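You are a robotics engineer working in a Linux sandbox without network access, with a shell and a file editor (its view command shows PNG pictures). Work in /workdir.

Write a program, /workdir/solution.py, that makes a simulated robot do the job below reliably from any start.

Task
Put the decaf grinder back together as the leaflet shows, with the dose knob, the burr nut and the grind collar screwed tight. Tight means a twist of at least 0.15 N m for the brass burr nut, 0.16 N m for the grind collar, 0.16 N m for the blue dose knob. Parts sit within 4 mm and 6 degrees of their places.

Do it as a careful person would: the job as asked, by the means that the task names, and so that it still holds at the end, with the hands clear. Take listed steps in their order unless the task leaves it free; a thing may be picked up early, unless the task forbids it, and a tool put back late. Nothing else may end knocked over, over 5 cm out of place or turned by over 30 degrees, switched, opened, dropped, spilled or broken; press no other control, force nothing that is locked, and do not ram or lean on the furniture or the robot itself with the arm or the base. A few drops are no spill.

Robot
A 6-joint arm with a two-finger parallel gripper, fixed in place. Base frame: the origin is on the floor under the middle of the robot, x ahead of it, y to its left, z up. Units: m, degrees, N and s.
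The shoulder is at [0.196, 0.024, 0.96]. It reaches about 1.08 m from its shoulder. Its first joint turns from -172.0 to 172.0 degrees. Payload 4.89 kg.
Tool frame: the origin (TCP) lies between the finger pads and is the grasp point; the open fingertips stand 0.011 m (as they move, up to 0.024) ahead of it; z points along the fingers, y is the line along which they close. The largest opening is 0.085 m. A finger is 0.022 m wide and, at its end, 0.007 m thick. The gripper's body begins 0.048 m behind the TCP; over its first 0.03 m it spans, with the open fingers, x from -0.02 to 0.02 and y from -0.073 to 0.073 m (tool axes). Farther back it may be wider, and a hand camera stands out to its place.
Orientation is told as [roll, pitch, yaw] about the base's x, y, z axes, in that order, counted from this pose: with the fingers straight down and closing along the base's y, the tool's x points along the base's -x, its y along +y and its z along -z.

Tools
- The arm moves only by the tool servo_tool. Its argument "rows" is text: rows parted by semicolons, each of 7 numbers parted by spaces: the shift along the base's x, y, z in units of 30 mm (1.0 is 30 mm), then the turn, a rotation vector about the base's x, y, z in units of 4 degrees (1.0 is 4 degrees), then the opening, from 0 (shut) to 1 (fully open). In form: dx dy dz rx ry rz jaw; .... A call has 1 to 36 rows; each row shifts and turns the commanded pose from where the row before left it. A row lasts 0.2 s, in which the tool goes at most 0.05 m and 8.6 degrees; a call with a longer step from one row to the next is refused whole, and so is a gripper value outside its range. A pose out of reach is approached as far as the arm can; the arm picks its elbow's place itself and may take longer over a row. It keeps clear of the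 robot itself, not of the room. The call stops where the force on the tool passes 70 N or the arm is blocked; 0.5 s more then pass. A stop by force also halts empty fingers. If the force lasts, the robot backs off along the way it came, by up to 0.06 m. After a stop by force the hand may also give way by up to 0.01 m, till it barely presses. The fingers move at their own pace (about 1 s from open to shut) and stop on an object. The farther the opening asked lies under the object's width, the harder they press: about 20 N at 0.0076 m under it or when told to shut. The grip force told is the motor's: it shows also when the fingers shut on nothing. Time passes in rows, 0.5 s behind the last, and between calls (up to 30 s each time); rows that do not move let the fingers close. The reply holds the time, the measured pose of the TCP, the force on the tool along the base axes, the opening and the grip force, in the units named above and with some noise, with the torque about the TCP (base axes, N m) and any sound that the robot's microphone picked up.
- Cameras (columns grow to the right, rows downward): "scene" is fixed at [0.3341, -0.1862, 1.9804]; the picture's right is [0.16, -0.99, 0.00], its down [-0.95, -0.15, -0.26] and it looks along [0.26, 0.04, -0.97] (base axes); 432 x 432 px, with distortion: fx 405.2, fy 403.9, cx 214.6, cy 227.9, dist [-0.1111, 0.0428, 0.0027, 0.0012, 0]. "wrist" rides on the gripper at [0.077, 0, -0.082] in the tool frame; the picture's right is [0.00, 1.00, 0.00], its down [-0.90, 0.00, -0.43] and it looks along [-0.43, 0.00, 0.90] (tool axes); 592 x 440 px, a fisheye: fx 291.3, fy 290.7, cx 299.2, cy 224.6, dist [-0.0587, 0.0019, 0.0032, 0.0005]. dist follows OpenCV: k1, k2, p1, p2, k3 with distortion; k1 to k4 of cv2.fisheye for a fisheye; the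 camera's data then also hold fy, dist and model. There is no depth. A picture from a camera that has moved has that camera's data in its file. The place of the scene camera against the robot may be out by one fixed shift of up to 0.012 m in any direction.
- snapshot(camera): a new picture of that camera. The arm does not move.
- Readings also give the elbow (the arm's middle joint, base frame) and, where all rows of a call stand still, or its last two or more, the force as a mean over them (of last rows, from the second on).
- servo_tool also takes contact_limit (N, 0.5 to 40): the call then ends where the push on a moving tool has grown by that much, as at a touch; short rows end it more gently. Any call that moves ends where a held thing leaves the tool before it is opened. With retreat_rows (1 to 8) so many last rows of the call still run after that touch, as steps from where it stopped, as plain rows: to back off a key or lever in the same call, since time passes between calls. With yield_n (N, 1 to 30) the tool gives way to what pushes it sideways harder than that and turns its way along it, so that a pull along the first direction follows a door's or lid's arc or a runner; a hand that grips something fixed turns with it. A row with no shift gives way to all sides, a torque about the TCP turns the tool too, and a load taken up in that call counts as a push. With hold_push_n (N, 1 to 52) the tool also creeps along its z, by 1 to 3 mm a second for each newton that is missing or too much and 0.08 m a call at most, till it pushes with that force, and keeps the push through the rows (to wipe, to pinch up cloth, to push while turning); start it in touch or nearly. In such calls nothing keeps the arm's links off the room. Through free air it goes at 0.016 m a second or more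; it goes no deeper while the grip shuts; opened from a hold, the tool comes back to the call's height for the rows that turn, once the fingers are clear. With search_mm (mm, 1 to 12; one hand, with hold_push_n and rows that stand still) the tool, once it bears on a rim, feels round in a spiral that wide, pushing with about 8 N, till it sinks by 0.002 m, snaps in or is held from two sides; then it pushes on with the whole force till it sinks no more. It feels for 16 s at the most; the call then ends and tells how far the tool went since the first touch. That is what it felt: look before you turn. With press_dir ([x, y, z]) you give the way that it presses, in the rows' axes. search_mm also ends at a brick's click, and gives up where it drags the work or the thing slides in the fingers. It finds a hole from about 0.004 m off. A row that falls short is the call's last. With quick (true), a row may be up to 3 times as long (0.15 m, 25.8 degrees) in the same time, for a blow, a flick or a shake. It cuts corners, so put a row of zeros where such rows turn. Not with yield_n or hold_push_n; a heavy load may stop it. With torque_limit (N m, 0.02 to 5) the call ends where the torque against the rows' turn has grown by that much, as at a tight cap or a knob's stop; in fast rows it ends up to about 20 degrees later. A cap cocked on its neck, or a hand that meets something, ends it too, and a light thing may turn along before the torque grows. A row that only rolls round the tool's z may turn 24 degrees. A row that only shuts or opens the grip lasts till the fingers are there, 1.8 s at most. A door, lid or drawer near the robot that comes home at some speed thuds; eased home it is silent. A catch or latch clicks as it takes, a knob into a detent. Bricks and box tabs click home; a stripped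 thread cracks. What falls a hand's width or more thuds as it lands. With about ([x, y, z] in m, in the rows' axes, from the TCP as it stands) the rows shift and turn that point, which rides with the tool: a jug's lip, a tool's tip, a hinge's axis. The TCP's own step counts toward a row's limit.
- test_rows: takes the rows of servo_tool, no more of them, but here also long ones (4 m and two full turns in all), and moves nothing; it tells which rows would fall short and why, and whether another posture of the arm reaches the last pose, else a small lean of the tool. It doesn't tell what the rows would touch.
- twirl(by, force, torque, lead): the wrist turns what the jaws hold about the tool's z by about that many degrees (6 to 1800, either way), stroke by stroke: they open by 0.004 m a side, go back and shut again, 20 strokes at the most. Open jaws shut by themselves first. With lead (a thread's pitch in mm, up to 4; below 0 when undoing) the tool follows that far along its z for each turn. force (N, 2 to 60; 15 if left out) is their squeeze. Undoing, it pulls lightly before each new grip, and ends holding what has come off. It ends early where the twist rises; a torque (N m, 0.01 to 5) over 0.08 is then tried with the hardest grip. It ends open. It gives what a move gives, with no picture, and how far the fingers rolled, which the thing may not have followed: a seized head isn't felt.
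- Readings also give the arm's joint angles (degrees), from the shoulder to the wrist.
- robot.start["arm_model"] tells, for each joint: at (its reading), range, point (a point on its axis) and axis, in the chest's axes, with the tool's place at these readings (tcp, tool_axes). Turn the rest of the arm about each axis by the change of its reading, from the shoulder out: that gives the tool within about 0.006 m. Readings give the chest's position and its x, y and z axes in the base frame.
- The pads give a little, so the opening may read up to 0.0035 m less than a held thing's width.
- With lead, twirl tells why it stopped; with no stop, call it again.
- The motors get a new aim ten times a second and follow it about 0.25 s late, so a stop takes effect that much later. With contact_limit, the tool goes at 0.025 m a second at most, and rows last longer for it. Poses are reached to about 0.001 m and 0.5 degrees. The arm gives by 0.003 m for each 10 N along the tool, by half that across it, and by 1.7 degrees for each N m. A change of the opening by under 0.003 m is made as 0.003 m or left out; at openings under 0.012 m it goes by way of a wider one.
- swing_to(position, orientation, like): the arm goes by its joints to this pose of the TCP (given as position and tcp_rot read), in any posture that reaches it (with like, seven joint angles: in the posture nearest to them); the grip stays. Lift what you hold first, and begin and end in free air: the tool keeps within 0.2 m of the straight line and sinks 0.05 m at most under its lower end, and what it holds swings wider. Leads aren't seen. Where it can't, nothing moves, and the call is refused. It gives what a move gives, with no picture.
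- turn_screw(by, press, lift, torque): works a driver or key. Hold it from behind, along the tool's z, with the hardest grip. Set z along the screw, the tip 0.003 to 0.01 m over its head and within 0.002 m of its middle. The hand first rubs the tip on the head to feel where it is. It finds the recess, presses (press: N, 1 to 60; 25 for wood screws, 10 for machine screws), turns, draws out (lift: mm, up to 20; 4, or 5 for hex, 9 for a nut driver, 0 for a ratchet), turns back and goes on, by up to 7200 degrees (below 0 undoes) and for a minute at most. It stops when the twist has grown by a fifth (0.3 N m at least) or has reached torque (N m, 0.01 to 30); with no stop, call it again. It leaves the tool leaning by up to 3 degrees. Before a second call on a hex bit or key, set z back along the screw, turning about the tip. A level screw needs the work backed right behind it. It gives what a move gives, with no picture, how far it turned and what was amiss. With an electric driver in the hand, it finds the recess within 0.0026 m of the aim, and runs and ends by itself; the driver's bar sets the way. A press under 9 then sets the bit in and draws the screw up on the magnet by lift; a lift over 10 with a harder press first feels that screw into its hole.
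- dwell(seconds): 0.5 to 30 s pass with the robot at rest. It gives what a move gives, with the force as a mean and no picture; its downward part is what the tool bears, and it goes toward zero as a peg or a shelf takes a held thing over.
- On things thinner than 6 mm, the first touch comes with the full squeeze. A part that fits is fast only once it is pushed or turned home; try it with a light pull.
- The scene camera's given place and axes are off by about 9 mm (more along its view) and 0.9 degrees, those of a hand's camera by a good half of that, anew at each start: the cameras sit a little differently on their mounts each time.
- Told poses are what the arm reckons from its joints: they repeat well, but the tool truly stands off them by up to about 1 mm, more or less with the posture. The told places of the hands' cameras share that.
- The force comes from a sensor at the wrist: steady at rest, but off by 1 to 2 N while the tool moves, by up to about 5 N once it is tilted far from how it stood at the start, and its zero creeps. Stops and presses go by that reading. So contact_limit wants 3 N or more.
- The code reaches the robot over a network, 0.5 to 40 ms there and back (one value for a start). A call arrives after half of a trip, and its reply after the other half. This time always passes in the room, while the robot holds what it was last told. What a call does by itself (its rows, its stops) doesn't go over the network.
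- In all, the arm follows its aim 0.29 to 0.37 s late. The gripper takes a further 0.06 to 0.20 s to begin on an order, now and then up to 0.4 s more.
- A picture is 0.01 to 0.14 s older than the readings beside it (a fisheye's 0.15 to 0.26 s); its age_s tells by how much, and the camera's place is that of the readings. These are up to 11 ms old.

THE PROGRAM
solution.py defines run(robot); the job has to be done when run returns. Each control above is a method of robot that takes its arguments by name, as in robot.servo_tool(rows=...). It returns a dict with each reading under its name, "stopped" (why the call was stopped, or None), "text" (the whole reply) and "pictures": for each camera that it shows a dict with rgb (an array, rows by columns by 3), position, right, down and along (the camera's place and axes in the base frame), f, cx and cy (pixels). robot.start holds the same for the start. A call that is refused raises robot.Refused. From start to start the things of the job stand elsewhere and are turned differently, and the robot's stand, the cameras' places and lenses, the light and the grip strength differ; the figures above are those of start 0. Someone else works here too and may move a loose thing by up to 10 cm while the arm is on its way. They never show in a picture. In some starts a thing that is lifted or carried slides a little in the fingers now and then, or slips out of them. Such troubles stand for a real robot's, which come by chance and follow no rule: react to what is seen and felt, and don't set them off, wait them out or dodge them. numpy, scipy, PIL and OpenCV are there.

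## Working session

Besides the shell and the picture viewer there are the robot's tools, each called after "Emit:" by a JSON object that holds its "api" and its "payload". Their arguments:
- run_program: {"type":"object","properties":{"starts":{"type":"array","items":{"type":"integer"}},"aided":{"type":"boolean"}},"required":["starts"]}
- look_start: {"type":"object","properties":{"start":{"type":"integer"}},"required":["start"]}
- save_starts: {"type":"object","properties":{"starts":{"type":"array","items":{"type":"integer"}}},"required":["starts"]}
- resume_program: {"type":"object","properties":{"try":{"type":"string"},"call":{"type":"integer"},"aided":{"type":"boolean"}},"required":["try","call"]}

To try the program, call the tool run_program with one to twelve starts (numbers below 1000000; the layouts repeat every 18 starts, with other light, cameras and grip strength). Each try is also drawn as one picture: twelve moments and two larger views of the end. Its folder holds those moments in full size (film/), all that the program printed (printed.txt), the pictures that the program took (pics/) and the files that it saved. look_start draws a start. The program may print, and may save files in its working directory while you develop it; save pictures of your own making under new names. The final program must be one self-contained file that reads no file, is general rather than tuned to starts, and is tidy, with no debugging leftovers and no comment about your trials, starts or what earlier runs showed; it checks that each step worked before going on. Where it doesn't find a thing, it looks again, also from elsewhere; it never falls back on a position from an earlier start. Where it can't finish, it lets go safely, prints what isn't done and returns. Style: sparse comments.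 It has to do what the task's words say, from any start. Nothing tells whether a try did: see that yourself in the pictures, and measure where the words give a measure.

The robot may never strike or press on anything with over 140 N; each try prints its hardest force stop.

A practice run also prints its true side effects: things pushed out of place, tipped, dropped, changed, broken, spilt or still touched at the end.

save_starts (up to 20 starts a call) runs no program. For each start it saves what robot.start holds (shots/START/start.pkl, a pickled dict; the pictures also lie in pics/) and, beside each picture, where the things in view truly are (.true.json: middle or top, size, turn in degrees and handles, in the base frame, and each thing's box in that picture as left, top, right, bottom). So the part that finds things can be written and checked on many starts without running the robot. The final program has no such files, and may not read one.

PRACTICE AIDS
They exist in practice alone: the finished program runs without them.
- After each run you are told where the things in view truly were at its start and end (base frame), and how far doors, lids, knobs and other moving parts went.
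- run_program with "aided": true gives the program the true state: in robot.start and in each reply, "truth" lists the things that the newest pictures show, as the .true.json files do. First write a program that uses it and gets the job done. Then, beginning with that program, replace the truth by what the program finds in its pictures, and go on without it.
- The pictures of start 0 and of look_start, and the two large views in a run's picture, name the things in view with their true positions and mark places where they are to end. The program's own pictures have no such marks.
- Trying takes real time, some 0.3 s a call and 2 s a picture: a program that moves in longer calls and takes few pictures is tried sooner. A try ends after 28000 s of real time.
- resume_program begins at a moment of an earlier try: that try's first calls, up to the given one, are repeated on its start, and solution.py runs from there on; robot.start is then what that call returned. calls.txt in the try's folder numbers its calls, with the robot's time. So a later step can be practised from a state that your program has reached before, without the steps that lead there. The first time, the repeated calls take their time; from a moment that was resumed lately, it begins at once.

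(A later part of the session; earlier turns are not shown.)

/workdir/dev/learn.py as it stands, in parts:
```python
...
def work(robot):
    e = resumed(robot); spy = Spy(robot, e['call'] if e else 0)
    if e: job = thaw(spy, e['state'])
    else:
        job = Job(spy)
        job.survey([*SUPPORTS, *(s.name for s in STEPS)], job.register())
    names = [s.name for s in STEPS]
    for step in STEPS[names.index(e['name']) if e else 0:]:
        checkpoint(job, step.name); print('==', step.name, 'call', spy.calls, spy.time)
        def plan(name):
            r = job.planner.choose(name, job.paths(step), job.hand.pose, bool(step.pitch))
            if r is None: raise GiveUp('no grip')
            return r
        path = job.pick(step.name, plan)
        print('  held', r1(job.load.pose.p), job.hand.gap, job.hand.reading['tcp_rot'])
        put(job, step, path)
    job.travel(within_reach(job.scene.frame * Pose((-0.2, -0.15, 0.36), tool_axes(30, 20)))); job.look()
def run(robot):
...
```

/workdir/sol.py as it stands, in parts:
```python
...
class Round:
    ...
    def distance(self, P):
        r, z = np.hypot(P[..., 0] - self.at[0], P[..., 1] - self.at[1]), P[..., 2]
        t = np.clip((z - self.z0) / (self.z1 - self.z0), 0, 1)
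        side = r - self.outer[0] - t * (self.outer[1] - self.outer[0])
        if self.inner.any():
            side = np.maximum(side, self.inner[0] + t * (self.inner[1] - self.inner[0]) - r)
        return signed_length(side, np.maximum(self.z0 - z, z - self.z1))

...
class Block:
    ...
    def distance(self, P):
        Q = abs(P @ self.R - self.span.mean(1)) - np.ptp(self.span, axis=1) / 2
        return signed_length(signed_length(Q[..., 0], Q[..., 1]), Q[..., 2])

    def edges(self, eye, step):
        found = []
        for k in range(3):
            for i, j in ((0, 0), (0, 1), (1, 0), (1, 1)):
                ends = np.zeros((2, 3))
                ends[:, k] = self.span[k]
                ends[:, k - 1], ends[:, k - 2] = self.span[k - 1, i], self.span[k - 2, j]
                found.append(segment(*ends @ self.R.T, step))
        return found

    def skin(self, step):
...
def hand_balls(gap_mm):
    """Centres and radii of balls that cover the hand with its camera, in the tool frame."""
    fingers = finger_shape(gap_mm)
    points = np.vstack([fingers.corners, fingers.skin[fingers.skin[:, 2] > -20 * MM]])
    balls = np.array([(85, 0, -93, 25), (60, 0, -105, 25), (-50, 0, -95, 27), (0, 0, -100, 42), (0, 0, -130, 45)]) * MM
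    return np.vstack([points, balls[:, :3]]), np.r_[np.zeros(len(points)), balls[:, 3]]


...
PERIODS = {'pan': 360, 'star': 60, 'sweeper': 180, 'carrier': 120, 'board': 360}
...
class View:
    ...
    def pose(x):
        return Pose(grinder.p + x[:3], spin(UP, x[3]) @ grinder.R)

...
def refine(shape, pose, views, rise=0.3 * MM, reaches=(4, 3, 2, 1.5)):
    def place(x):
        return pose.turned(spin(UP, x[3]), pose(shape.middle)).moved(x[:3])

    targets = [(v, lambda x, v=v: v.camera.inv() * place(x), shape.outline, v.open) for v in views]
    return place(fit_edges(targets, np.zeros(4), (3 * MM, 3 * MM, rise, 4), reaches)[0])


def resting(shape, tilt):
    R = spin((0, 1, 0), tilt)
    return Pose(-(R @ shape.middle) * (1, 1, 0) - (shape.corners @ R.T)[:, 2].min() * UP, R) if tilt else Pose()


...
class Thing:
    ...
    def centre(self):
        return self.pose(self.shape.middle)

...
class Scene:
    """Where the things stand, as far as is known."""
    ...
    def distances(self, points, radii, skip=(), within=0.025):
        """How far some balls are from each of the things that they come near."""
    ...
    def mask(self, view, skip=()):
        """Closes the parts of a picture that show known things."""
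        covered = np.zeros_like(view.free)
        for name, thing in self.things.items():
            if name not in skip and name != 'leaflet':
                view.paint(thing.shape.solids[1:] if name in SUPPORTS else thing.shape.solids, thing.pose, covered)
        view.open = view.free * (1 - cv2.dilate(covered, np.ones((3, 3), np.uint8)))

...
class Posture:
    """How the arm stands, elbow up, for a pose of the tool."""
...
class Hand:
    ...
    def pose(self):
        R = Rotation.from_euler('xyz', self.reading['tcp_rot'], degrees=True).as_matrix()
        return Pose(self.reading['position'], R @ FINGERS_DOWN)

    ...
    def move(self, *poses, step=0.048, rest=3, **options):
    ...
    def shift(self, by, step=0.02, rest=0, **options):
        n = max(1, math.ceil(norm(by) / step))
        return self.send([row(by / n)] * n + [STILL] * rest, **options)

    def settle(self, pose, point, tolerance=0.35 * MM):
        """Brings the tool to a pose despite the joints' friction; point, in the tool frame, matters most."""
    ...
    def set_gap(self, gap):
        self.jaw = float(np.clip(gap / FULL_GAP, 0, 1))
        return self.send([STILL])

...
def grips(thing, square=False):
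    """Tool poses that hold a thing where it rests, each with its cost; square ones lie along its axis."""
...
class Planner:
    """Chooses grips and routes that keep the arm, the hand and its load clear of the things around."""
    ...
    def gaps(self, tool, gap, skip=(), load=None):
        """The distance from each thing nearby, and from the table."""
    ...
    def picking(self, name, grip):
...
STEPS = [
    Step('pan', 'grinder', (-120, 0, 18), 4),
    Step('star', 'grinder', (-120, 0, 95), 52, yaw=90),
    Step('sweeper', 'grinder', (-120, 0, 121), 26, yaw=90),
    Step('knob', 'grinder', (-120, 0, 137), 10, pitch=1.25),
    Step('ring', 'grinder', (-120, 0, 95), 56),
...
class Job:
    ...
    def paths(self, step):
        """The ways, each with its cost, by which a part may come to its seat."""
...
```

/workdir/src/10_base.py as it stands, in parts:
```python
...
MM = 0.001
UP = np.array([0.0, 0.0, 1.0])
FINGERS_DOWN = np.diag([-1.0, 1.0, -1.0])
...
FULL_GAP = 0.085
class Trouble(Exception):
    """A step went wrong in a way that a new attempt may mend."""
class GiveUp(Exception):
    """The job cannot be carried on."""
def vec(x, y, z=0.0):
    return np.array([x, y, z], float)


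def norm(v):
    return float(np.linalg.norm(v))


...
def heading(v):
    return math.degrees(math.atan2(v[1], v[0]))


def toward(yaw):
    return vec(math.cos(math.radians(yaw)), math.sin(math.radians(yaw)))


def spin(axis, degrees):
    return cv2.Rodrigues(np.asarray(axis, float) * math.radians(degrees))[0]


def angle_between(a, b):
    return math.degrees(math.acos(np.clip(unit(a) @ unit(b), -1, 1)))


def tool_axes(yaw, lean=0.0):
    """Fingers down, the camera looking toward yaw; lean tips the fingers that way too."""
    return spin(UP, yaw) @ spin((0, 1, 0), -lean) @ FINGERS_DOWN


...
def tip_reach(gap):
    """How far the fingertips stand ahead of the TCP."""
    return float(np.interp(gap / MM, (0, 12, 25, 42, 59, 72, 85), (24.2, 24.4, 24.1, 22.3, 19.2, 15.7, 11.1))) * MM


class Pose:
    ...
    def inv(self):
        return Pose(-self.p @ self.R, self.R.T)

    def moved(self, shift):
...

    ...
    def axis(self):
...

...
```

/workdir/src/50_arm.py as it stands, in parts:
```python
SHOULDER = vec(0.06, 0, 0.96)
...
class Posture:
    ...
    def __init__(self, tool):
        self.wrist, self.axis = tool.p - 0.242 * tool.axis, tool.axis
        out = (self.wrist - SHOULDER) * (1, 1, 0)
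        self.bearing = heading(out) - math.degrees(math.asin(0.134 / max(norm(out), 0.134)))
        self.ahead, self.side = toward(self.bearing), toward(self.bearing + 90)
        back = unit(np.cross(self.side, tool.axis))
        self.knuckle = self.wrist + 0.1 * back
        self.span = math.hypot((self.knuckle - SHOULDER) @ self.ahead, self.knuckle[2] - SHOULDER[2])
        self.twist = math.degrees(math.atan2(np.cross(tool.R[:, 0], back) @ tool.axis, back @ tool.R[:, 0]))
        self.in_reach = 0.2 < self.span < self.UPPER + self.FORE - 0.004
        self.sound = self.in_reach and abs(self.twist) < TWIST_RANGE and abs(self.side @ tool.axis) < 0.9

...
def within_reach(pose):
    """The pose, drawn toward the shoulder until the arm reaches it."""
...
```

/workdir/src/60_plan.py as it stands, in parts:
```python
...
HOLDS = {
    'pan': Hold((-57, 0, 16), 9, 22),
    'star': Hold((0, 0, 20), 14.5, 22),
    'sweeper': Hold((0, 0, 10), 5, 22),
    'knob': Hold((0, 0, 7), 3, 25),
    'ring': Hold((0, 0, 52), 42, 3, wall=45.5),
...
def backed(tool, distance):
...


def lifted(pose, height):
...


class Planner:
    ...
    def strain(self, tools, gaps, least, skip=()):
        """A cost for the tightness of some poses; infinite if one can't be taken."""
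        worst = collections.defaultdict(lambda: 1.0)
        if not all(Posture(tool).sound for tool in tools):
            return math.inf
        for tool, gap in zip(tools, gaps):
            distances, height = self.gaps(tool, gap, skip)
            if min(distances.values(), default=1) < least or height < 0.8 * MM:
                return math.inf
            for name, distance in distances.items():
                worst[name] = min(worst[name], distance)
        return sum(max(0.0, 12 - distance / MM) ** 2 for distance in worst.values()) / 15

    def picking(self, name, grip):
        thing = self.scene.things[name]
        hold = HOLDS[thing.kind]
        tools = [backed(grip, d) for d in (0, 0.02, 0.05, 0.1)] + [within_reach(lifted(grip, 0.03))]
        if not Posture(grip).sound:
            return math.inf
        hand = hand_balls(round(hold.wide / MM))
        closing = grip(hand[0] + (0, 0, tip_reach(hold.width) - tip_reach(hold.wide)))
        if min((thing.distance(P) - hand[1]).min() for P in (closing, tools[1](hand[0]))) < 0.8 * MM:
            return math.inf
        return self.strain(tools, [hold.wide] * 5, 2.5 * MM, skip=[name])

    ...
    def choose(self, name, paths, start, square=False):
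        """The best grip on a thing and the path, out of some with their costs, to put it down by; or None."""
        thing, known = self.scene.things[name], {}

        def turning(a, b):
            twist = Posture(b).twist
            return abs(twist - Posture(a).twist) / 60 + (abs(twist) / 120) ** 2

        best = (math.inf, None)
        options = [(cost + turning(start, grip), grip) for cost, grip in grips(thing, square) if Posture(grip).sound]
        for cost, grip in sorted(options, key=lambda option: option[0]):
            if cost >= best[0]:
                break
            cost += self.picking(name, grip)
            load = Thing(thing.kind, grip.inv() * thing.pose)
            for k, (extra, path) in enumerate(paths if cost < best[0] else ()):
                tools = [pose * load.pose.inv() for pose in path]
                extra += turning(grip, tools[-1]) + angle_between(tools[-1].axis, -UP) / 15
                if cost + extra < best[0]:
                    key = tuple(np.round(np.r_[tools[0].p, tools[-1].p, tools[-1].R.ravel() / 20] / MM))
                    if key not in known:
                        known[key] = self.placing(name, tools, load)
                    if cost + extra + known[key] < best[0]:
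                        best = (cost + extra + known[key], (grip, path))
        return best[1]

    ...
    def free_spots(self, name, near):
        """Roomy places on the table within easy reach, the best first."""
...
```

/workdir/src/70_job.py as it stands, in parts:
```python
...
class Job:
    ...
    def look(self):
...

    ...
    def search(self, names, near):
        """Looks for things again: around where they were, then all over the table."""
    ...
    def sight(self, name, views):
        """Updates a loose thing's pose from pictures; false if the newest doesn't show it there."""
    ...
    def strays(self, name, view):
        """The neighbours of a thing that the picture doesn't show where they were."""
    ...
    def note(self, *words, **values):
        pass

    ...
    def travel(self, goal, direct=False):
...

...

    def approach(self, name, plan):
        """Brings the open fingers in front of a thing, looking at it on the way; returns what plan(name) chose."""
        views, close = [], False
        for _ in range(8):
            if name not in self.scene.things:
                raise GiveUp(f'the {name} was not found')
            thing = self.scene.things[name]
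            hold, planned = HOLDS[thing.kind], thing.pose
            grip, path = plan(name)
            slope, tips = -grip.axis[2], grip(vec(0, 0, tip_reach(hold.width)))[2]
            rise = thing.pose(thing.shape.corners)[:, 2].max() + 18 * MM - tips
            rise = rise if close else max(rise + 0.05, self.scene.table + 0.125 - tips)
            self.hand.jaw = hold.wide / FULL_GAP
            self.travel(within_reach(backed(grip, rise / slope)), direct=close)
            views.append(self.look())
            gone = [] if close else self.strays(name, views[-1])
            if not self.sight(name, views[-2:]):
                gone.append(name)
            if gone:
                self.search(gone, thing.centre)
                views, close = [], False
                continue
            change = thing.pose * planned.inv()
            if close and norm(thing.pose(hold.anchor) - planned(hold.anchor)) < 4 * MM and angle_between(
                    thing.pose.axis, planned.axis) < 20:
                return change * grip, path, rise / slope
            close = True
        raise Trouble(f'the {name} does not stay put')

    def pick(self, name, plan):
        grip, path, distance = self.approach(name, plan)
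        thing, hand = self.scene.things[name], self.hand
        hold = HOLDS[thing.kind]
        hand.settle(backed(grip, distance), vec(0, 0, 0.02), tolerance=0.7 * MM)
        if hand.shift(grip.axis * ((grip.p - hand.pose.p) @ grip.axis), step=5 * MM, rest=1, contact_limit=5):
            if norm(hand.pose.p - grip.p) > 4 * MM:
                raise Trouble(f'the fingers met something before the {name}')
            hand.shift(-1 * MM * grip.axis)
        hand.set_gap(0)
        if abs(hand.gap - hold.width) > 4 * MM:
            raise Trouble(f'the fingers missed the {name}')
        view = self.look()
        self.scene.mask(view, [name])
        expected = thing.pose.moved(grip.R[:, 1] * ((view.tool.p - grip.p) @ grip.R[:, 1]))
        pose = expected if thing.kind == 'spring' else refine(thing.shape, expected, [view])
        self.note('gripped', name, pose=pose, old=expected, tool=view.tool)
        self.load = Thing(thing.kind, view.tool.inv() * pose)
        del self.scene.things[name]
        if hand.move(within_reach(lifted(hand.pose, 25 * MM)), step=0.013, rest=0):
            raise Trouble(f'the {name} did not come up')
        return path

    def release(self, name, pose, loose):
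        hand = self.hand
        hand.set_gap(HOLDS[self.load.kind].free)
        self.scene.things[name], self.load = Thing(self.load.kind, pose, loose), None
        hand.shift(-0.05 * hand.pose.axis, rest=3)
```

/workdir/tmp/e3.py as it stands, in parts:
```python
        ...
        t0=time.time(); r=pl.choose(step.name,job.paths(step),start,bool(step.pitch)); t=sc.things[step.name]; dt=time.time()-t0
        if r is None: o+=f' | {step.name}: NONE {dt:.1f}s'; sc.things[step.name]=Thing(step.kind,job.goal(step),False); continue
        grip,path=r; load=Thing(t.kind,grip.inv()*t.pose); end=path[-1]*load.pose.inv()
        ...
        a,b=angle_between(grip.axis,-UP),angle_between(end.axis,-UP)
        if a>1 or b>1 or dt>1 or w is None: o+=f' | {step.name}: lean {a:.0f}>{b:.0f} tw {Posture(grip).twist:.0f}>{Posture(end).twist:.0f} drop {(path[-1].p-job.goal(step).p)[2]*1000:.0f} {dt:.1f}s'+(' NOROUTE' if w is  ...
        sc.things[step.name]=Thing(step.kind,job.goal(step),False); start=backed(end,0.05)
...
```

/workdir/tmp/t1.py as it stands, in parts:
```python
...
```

```bash
cd /workdir && cat > tmp/e4.py <<'E'
exec(open('tmp/data.py').read())
res={**pickle.load(open('tmp/scenes161502.pkl','rb')),**pickle.load(open('tmp/scenes345789.pkl','rb'))}
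def mk(run):
    job=Job.__new__(Job); g=Pose(*res[run]['grinder'][1:]); sc=job.scene=Scene(g); pl=job.planner=Planner(sc)
    for n,(k,p,R) in res[run].items():
        if k not in('leaflet','grinder'): sc.things[n]=Thing(k,Pose(p,R if k in PERIODS or R[2,2]<0.9 else g.R))
    return job,g,sc,pl
if __name__=='__main__':
  job,g,sc,pl=mk('008_start9'); t=sc.things['nut']; c,grip=list(grips(t,True))[3]
  P,r=hand_balls(34); P=grip(P); d=sc.things['grinder'].distance(P)-r; k=d.argmin(); print(d[k],grip.inv()(P[k]),g.inv()(P[k]),r[k])
  job,g,sc,pl=mk('007_start15'); t=sc.things['pan']
  print({n:(g.inv()(t.pose.p)*1000).round()[:2].tolist() for n,t in sc.things.items() if norm(g.inv()(t.pose.p)-(-0.2,0,0))<0.22})
  for c,grip in sorted(grips(t),key=lambda a:a[0])[:22]:
    if pl.picking('pan',grip)<99:
        load=Thing('pan',grip.inv()*t.pose); print(c,load.pose.p.round(3))
        for cost,path in job.paths(STEPS[0]):
            T=[p*load.pose.inv() for p in path]
            print('   ',[({k:round(v*1000) for k,v in pl.gaps(x,0.022,['pan'],load if i<3 else None)[0].items() if v<0.003},Posture(x).sound) for i,x in enumerate(T)])
        break
E
python3 tmp/e4.py | cut -c1-250
```

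```text
-0.0037473461665619295 [-0.019      -0.061      -0.06092647] [-0.15426468  0.01361724  0.08824735] 0.0
{'grinder': [0.0, 0.0], 'leaflet': [0.0, 0.0], 'burr': [-62.0, 165.0], 'pan': [-218.0, -205.0], 'board': [-165.0, 190.0], 'star': [-85.0, -148.0], 'knob': [-234.0, 208.0], 'sweeper': [-230.0, -4.0], 'pin': [-122.0, 125.0], 'spring 1': [-255.0, 97.0]}
3.7499999999999996 [-0.051  0.     0.05 ]
    [({}, np.True_), ({'pin': 0}, np.True_), ({}, False), ({}, False)]
    [({}, np.True_), ({'pin': -1}, False), ({}, False), ({}, False)]
    [({}, False), ({}, False), ({}, False), ({}, False)]
    [({}, False), ({}, False), ({}, False), ({}, False)]
    [({}, False), ({}, False), ({}, False), ({}, False)]
    [({}, np.True_), ({}, False), ({}, False), ({}, False)]
    [({}, np.True_), ({}, np.True_), ({}, False), ({}, False)]
```

```bash
cd /workdir && python3 - <<'E'
s=open('src/50_arm.py').read()
s=s.replace("0.2 < self.span < self.UPPER + self.FORE - 0.004","0.15 < self.span < self.UPPER + self.FORE - 0.008")
open('src/50_arm.py','w').write(s)
s=open('src/60_plan.py').read()
s=s.replace("""            if min(distances.values(), default=1) < least or height < 0.8 * MM:
                return math.inf
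            for name, distance in distances.items():
                worst[name] = min(worst[name], distance)
        return sum(max(0.0, 12 - distance / MM) ** 2 for distance in worst.values()) / 15
""","""            for name, distance in distances.items():
                worst[name] = min(worst[name], distance)
            if height < 0.8 * MM or any(d < least for name, d in distances.items() if name != 'leaflet'):
                return math.inf
        leaflet = max(0.0, -worst.pop('leaflet', 0.0)) / MM
        return leaflet / 4 + sum(max(0.0, 12 - distance / MM) ** 2 for distance in worst.values()) / 15
""")
s=s.replace("""        tools = [backed(grip, d) for d in (0, 0.02, 0.05, 0.1)] + [within_reach(lifted(grip, 0.03))]
        if not Posture(grip).sound:
            return math.inf
""","""        tools = [backed(grip, d) for d in (0, 0.02, 0.045)] + [within_reach(k) for k in (backed(grip, 0.1), lifted(grip, 0.03))]
""").replace("[hold.wide] * 5, 2.5 * MM","[hold.wide] * 5, 2 * MM")
s=s.replace("""            if cost >= best[0]:
                break
""","""            if cost >= best[0] or best[1] and tried > 12:
                break
            tried += best[1] is not None
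""").replace("best = (math.inf, None)","best, tried = (math.inf, None), 0")
open('src/60_plan.py','w').write(s)
s=open('src/70_job.py').read()
i=s.index("    def approach("); j=s.index("        hand.settle(backed(grip, distance)")
s=s[:i]+'''    def detours(self, name):
        """Paths to free spots on the table, where a part can be taken anew: upright, or else as it lies."""
        thing = self.scene.things[name]
        spots = self.planner.free_spots(name, thing.centre)
        spots = spots[:1] + [p for p in spots if norm(p - spots[0]) > 0.1][:1]
        for rest in (Pose(), resting(thing.shape, thing.pose.tilt))[:1 + (thing.pose.tilt > 20)]:
            for spot in spots:
                goals = [(yaw, Pose(spot, spin(UP, heading(spot - SHOULDER) + yaw)) * rest) for yaw in range(-180, 180, 15)]
                fussy = thing.kind == 'pan' or rest.tilt > 20
                yield [(fussy * abs(yaw) / 15, [lifted(goal, 0.03), goal]) for yaw, goal in goals]

    def inspect(self, name):
        """Looks at a thing and its neighbours from above, and searches for those that have been moved."""
        for _ in range(4):
            if name not in self.scene.things:
                raise GiveUp(f'the {name} was not found')
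            thing = self.scene.things[name]
            above = Pose((*thing.centre[:2], self.scene.table + max(0.15, thing.shape.height + 0.1)), FINGERS_DOWN)
            yaw = Posture(above).bearing
            self.travel(within_reach(Pose(above.p + 0.055 * toward(yaw), tool_axes(yaw))))
            view = self.look()
            gone = self.strays(name, view) + ([] if self.sight(name, [view]) else [name])
            if not gone:
                return view
            self.search(gone, thing.centre)
        raise Trouble(f'the {name} does not stay put')

    def pick(self, name, grip, view):
        thing, hand = self.scene.things[name], self.hand
        hold, planned = HOLDS[thing.kind], thing.pose
        rise = planned(thing.shape.corners)[:, 2].max() + 18 * MM - grip(vec(0, 0, tip_reach(hold.width)))[2]
        distance = rise / -grip.axis[2]
        hand.jaw = hold.wide / FULL_GAP
        self.travel(within_reach(backed(grip, distance)), direct=True)
        if (not self.sight(name, [view, self.look()]) or norm(thing.pose(hold.anchor) - planned(hold.anchor)) > 6 * MM
                or abs(thing.pose.axis @ planned.axis) < 0.9):
            raise Trouble(f'the {name} is not where it was')
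        grip = thing.pose * planned.inv() * grip
'''+s[j:]
s=s.replace("""            raise Trouble(f'the {name} did not come up')
        return path
""","""            raise Trouble(f'the {name} did not come up')

    def set_down(self, name, path):
        hand = self.hand
        self.travel(path[0] * self.load.pose.inv())
        hand.shift(path[-1].p - path[0].p - 10 * MM * UP, step=5 * MM, contact_limit=3)
        self.release(name, path[-1], True)

    def fetch(self, step):
        """Takes up a part so that it can go to its seat, setting it down nearer first if need be; returns the path."""
        for _ in range(3):
            view = self.inspect(step.name)
            choice = self.planner.choose(step.name, self.paths(step), self.hand.pose, square=bool(step.pitch))
            if choice:
                self.pick(step.name, choice[0], view)
                return choice[1]
            choices = (self.planner.choose(step.name, paths, self.hand.pose) for paths in self.detours(step.name))
            choice = next(filter(None, choices), None)
            if not choice:
                break
            self.pick(step.name, choice[0], view)
            self.set_down(step.name, choice[1])
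        raise GiveUp(f'the {step.name} cannot be gripped where it is')
""")
open('src/70_job.py','w').write(s)
s=open('dev/learn.py').read()
i=s.index("        def plan(name)"); j=s.index("        print('  held'")
s=s[:i]+"""        for k in range(3):
            try: path = job.fetch(step); break
            except Trouble as e:
                print('  TROUBLE', e)
                if job.load: raise
                job.hand.set_gap(HOLDS[step.kind].wide)
        else: return
"""+s[j:]
open('dev/learn.py','w').write(s)
s=open('tmp/e3.py').read()
s=s.replace("""        if r is None: o+=f' | {step.name}: NONE {dt:.1f}s'; sc""","""        if r is None:
            r2=next(filter(None,(pl.choose(step.name,p,start) for p in job.detours(step.name))),None)
            if r2:
                t.pose=r2[1][-1]; r=pl.choose(step.name,job.paths(step),start,bool(step.pitch)); dt=time.time()-t0
                o+=f' | {step.name}: DETOUR lean {angle_between(r2[0].axis,-UP):.0f} to {(g.inv()(t.pose.p)*1000).round()} tilt {t.pose.tilt:.0f}'
        if r is None: o+=f' | {step.name}: NONE {dt:.1f}s'; sc""").replace("dt>1 or","dt>3 or")
open('tmp/e3.py','w').write(s)
E
python3 build.py dev/log.py dev/learn.py; python3 tmp/e3.py
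```

```text
007_start1 25  | pan: lean 15>15 tw 150>23 drop 0 0.7s | sweeper: lean 0>0 tw 12>-42 drop 0 1.1s | spring 1: lean 0>0 tw -42>-46 drop 0 2.5s | spring 2: lean 0>0 tw -61>-48 drop 0 2.2s | spring 3: lean 0>0 tw -50>-41 drop 0 2.2s | pin: lean 0>0 tw 5>-69 drop 0 5.8s | hopper lid: lean 15>15 tw -48>-49 drop 0 0.4s
007_start15 19  | pan: NONE 1.1s | spring 1: lean 0>0 tw 7>13 drop 0 2.0s | spring 2: lean 0>0 tw 13>10 drop 0 1.1s | spring 3: lean 0>0 tw 14>18 drop 0 1.3s | pin: lean 0>0 tw 47>111 drop 0 4.1s
007_start6 20  | pan: lean 15>15 tw 158>28 drop 0 0.5s | nut: NONE 0.1s | spring 1: lean 0>0 tw 26>16 drop 0 1.5s | spring 2: lean 0>0 tw 22>14 drop 0 1.4s | spring 3: lean 52>38 tw 34>101 drop 8 4.4s | pin: lean 0>0 tw 3>-66 drop 0 4.5s | hopper: lean 15>46 tw 32>30 drop 0 0.1s
008_start0 27  | pan: lean 15>15 tw 150>31 drop 0 0.5s | sweeper: lean 0>0 tw 24>-36 drop 0 1.0s | spring 1: NONE 3.4s | spring 2: lean 52>38 tw 40>-48 drop 8 6.0s | spring 3: lean 30>60 tw 4>38 drop 4 2.5s | pin: lean 0>0 tw 7>-64 drop 0 5.4s | hopper: lean 0>0 tw -64>-57 drop 0 1.0s
008_start2 25  | pan: lean 15>15 tw 52>15 drop 0 0.3s | sweeper: lean 0>0 tw -4>72 drop 0 1.0s | spring 1: lean 15>15 tw 20>10 drop 0 5.6s | spring 2: lean 0>0 tw 10>8 drop 0 2.4s | spring 3: lean 0>0 tw 11>13 drop 0 2.0s | pin: lean 0>0 tw 3>-74 drop 0 4.6s | hopper lid: lean 15>15 tw -29>-21 drop 0 0.2s
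008_start3 16  | pan: lean 15>15 tw 143>22 drop 0 0.4s | spring 1: lean 0>0 tw -7>-1 drop 0 1.9s | spring 2: lean 0>0 tw -4>-3 drop 0 1.6s | spring 3: lean 0>0 tw 4>3 drop 0 1.4s | pin: lean 0>0 tw -5>-69 drop 0 3.8s | hopper lid: lean 15>15 tw -47>-48 drop 0 0.2s
008_start4 12  | pan: lean 15>15 tw 139>20 drop 0 0.4s | spring 1: NONE 0.2s | spring 2: NONE 0.2s | spring 3: NONE 0.1s | pin: lean 0>0 tw -45>-71 drop 0 4.0s | hopper: lean 22>22 tw -21>-13 drop 0 0.4s | hopper lid: lean 15>15 tw -14>-17 drop 0 0.4s
008_start5 21  | pan: lean 15>15 tw 160>31 drop 0 0.8s | sweeper: lean 0>0 tw 25>55 drop 0 1.1s | spring 1: NONE 0.3s | spring 2: lean 0>0 tw 36>33 drop 0 2.1s | spring 3: lean 0>0 tw 33>24 drop 0 2.7s | pin: lean 0>0 tw -6>-64 drop 0 4.8s | guard: lean 15>15 tw -43>-43 drop 0 0.9s
008_start7 16  | pan: lean 15>15 tw 128>11 drop 0 0.5s | spring 1: lean 0>0 tw 20>22 drop 0 1.3s | spring 2: lean 0>0 tw 16>19 drop 0 1.6s | spring 3: lean 0>0 tw 12>11 drop 0 1.4s | pin: lean 0>0 tw -5>-76 drop 0 4.1s
008_start8 17  | pan: lean 15>15 tw 137>15 drop 0 0.4s | nut: NONE 0.0s | spring 1: lean 0>0 tw 28>25 drop 0 1.4s | spring 2: lean 0>0 tw 20>22 drop 0 1.4s | spring 3: lean 0>0 tw 17>13 drop 0 1.9s | pin: lean 0>0 tw 5>-74 drop 0 4.4s | guard: lean 15>15 tw -35>-37 drop 0 1.0s | hopper lid: lean 45>45 tw 12>10 drop 0 0.2s
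008_start9 20  | pan: lean 15>15 tw 146>18 drop 0 0.6s | nut: NONE 0.1s | spring 1: lean 0>0 tw -5>-3 drop 0 2.1s | spring 2: lean 0>0 tw 3>-4 drop 0 2.2s | spring 3: lean 0>0 tw -9>-14 drop 0 2.2s | collar: NONE 0.0s | pin: lean 0>0 tw -6>-72 drop 0 4.1s | guard: lean 15>15 tw -21>-18 drop 0 0.8s | hopper lid: lean 45>45 tw 17>12 drop 0 0.3s  File "<stdin>", line 72
    ""","""            raise Trouble(f'the {name} did not come up')
        ^^^^^^^^^^^^^^^^^^^^^^^^^^^^^^^^^^^^^^^^^^^^^^^^^^^^^^^^^^^
SyntaxError: invalid syntax. Perhaps you forgot a comma?
```

```bash
cd /workdir && cat > tmp/new.txt <<'E'
    def detours(self, name):
        """Paths to free spots on the table, where a part can be taken anew: upright, or else as it lies."""
        thing = self.scene.things[name]
        spots = self.planner.free_spots(name, thing.centre)
        spots = spots[:1] + [p for p in spots if norm(p - spots[0]) > 0.1][:1]
        for rest in (Pose(), resting(thing.shape, thing.pose.tilt))[:1 + (thing.pose.tilt > 20)]:
            for spot in spots:
                goals = [(yaw, Pose(spot, spin(UP, heading(spot - SHOULDER) + yaw)) * rest) for yaw in range(-180, 180, 15)]
                fussy = thing.kind == 'pan' or rest.tilt > 20
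                yield [(fussy * abs(yaw) / 15, [lifted(goal, 0.03), goal]) for yaw, goal in goals]

    def inspect(self, name):
        """Looks at a thing and its neighbours from above, and searches for those that have been moved."""
        for _ in range(4):
            if name not in self.scene.things:
                raise GiveUp(f'the {name} was not found')
            thing = self.scene.things[name]
            above = Pose((*thing.centre[:2], self.scene.table + max(0.15, thing.shape.height + 0.1)), FINGERS_DOWN)
            yaw = Posture(above).bearing
            self.travel(within_reach(Pose(above.p + 0.055 * toward(yaw), tool_axes(yaw))))
            view = self.look()
            gone = self.strays(name, view) + ([] if self.sight(name, [view]) else [name])
            if not gone:
                return view
            self.search(gone, thing.centre)
        raise Trouble(f'the {name} does not stay put')

    def pick(self, name, grip, view):
        thing, hand = self.scene.things[name], self.hand
        hold, planned = HOLDS[thing.kind], thing.pose
        rise = planned(thing.shape.corners)[:, 2].max() + 18 * MM - grip(vec(0, 0, tip_reach(hold.width)))[2]
        distance = rise / -grip.axis[2]
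        hand.jaw = hold.wide / FULL_GAP
        self.travel(within_reach(backed(grip, distance)), direct=True)
        if (not self.sight(name, [view, self.look()]) or norm(thing.pose(hold.anchor) - planned(hold.anchor)) > 6 * MM
                or abs(thing.pose.axis @ planned.axis) < 0.9):
            raise Trouble(f'the {name} is not where it was')
        grip = thing.pose * planned.inv() * grip
        hand.settle(backed(grip, distance), vec(0, 0, 0.02), tolerance=0.7 * MM)
        if hand.shift(grip.axis * ((grip.p - hand.pose.p) @ grip.axis), step=5 * MM, rest=1, contact_limit=5):
            if norm(hand.pose.p - grip.p) > 4 * MM:
                raise Trouble(f'the fingers met something before the {name}')
            hand.shift(-1 * MM * grip.axis)
        hand.set_gap(0)
        if abs(hand.gap - hold.width) > 4 * MM:
            raise Trouble(f'the fingers missed the {name}')
        view = self.look()
        self.scene.mask(view, [name])
        expected = thing.pose.moved(grip.R[:, 1] * ((view.tool.p - grip.p) @ grip.R[:, 1]))
        pose = expected if thing.kind == 'spring' else refine(thing.shape, expected, [view])
        self.note('gripped', name, pose=pose, old=expected, tool=view.tool)
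        self.load = Thing(thing.kind, view.tool.inv() * pose)
        del self.scene.things[name]
        if hand.move(within_reach(lifted(hand.pose, 25 * MM)), step=0.013, rest=0):
            raise Trouble(f'the {name} did not come up')

    def set_down(self, name, path):
        hand = self.hand
        self.travel(path[0] * self.load.pose.inv())
        hand.shift(path[-1].p - path[0].p - 10 * MM * UP, step=5 * MM, contact_limit=3)
        self.release(name, path[-1], True)

    def fetch(self, step):
        """Takes up a part so that it can go to its seat, setting it down nearer first if need be; returns the path."""
        for _ in range(3):
            view = self.inspect(step.name)
            choice = self.planner.choose(step.name, self.paths(step), self.hand.pose, square=bool(step.pitch))
            if choice:
                self.pick(step.name, choice[0], view)
                return choice[1]
            choices = (self.planner.choose(step.name, paths, self.hand.pose) for paths in self.detours(step.name))
            choice = next(filter(None, choices), None)
            if not choice:
                break
            self.pick(step.name, choice[0], view)
            self.set_down(step.name, choice[1])
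        raise GiveUp(f'the {step.name} cannot be gripped where it is')

E
cat > tmp/ed.py <<'E'
def sub(path, *pairs):
    s=open(path).read()
    for a,b in zip(pairs[::2],pairs[1::2]):
        assert s.count(a)>=1,(path,a[:60])
        s=s.replace(a,b)
    open(path,'w').write(s)
def cut(path,a,b,new):
    s=open(path).read(); i=s.index(a); j=s.index(b,i) if b else len(s)
    open(path,'w').write(s[:i]+new+s[j:])
E
python3 - <<'E'
exec(open('tmp/ed.py').read())
sub('src/50_arm.py',"0.2 < self.span < self.UPPER + self.FORE - 0.004","0.15 < self.span < self.UPPER + self.FORE - 0.008")
cut('src/60_plan.py',"            if min(distances.values(), default=1) < least","    def picking","""            for name, distance in distances.items():
                worst[name] = min(worst[name], distance)
            if height < 0.8 * MM or any(d < least for name, d in distances.items() if name != 'leaflet'):
                return math.inf
        leaflet = max(0.0, -worst.pop('leaflet', 0.0)) / MM
        return leaflet / 4 + sum(max(0.0, 12 - distance / MM) ** 2 for distance in worst.values()) / 15

""")
cut('src/60_plan.py',"        tools = [backed(grip, d) for d in (0, 0.02, 0.05, 0.1)]","        hand = hand_balls","""        tools = [backed(grip, d) for d in (0, 0.02, 0.045)]
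        tools += [within_reach(backed(grip, 0.1)), within_reach(lifted(grip, 0.03))]
""")
sub('src/60_plan.py',"[hold.wide] * 5, 2.5 * MM","[hold.wide] * 5, 2 * MM","""            if cost >= best[0]:
                break
""","""            if cost >= best[0] or tried > 12:
                break
            tried += best[1] is not None
""","best = (math.inf, None)","best, tried = (math.inf, None), 0")
cut('src/70_job.py',"    def approach(","    def release(",open('tmp/new.txt').read())
cut('dev/learn.py',"        def plan(name)","        print('  held'","""        for k in range(3):
            try: path = job.fetch(step); break
            except Trouble as e:
                print('  TROUBLE', e)
                if job.load: raise
                job.hand.set_gap(HOLDS[step.kind].wide)
        else: return
""")
sub('tmp/e3.py',"""        if r is None: o+=f' | {step.name}: NONE {dt:.1f}s'; sc""","""        if r is None:
            r2=next(filter(None,(pl.choose(step.name,p,start) for p in job.detours(step.name))),None)
            if r2:
                t.pose=r2[1][-1]; r=pl.choose(step.name,job.paths(step),start,bool(step.pitch)); dt=time.time()-t0
                o+=f' | {step.name}: DETOUR lean {angle_between(r2[0].axis,-UP):.0f} to {(g.inv()(t.pose.p)*1000).round()} tilt {t.pose.tilt:.0f}'
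        if r is None: o+=f' | {step.name}: NONE {dt:.1f}s'; sc""","if a>1 or b>1 or dt>1 or","if a>16 or b>16 or dt>3 or")
E
python3 build.py dev/log.py dev/learn.py; python3 tmp/e3.py
```

```text
007_start1 16 
007_start15 18 
007_start6 19  | spring 3: lean 52>38 tw 34>101 drop 8 3.4s | hopper: lean 15>46 tw 32>30 drop 0 0.1s
008_start0 26  | spring 1: DETOUR lean 0 to [-247.  -57.    5.] tilt 90 | spring 1: lean 0>90 tw -163>-0 drop 8 8.4s | spring 2: lean 52>38 tw 40>-48 drop 8 3.0s | spring 3: lean 30>60 tw 4>38 drop 4 2.1s
008_start2 14 
008_start3 15 
008_start4 16  | spring 1: lean 22>68 tw -120>-53 drop 8 0.9s | spring 2: lean 22>68 tw -89>43 drop 8 1.5s | spring 3: lean 52>38 tw 59>91 drop 8 2.2s | hopper: lean 30>30 tw 52>44 drop 0 0.5s
008_start5 14  | spring 1: NONE 0.2s
008_start7 13 
008_start8 16  | nut: DETOUR lean 15 to [-60. 260.   0.] tilt 0 | hopper lid: lean 45>45 tw -1>-5 drop 0 0.2s
008_start9 17  | nut: DETOUR lean 15 to [-220. -140.    0.] tilt 0 | hopper lid: lean 45>45 tw 17>12 drop 0 0.3s
```

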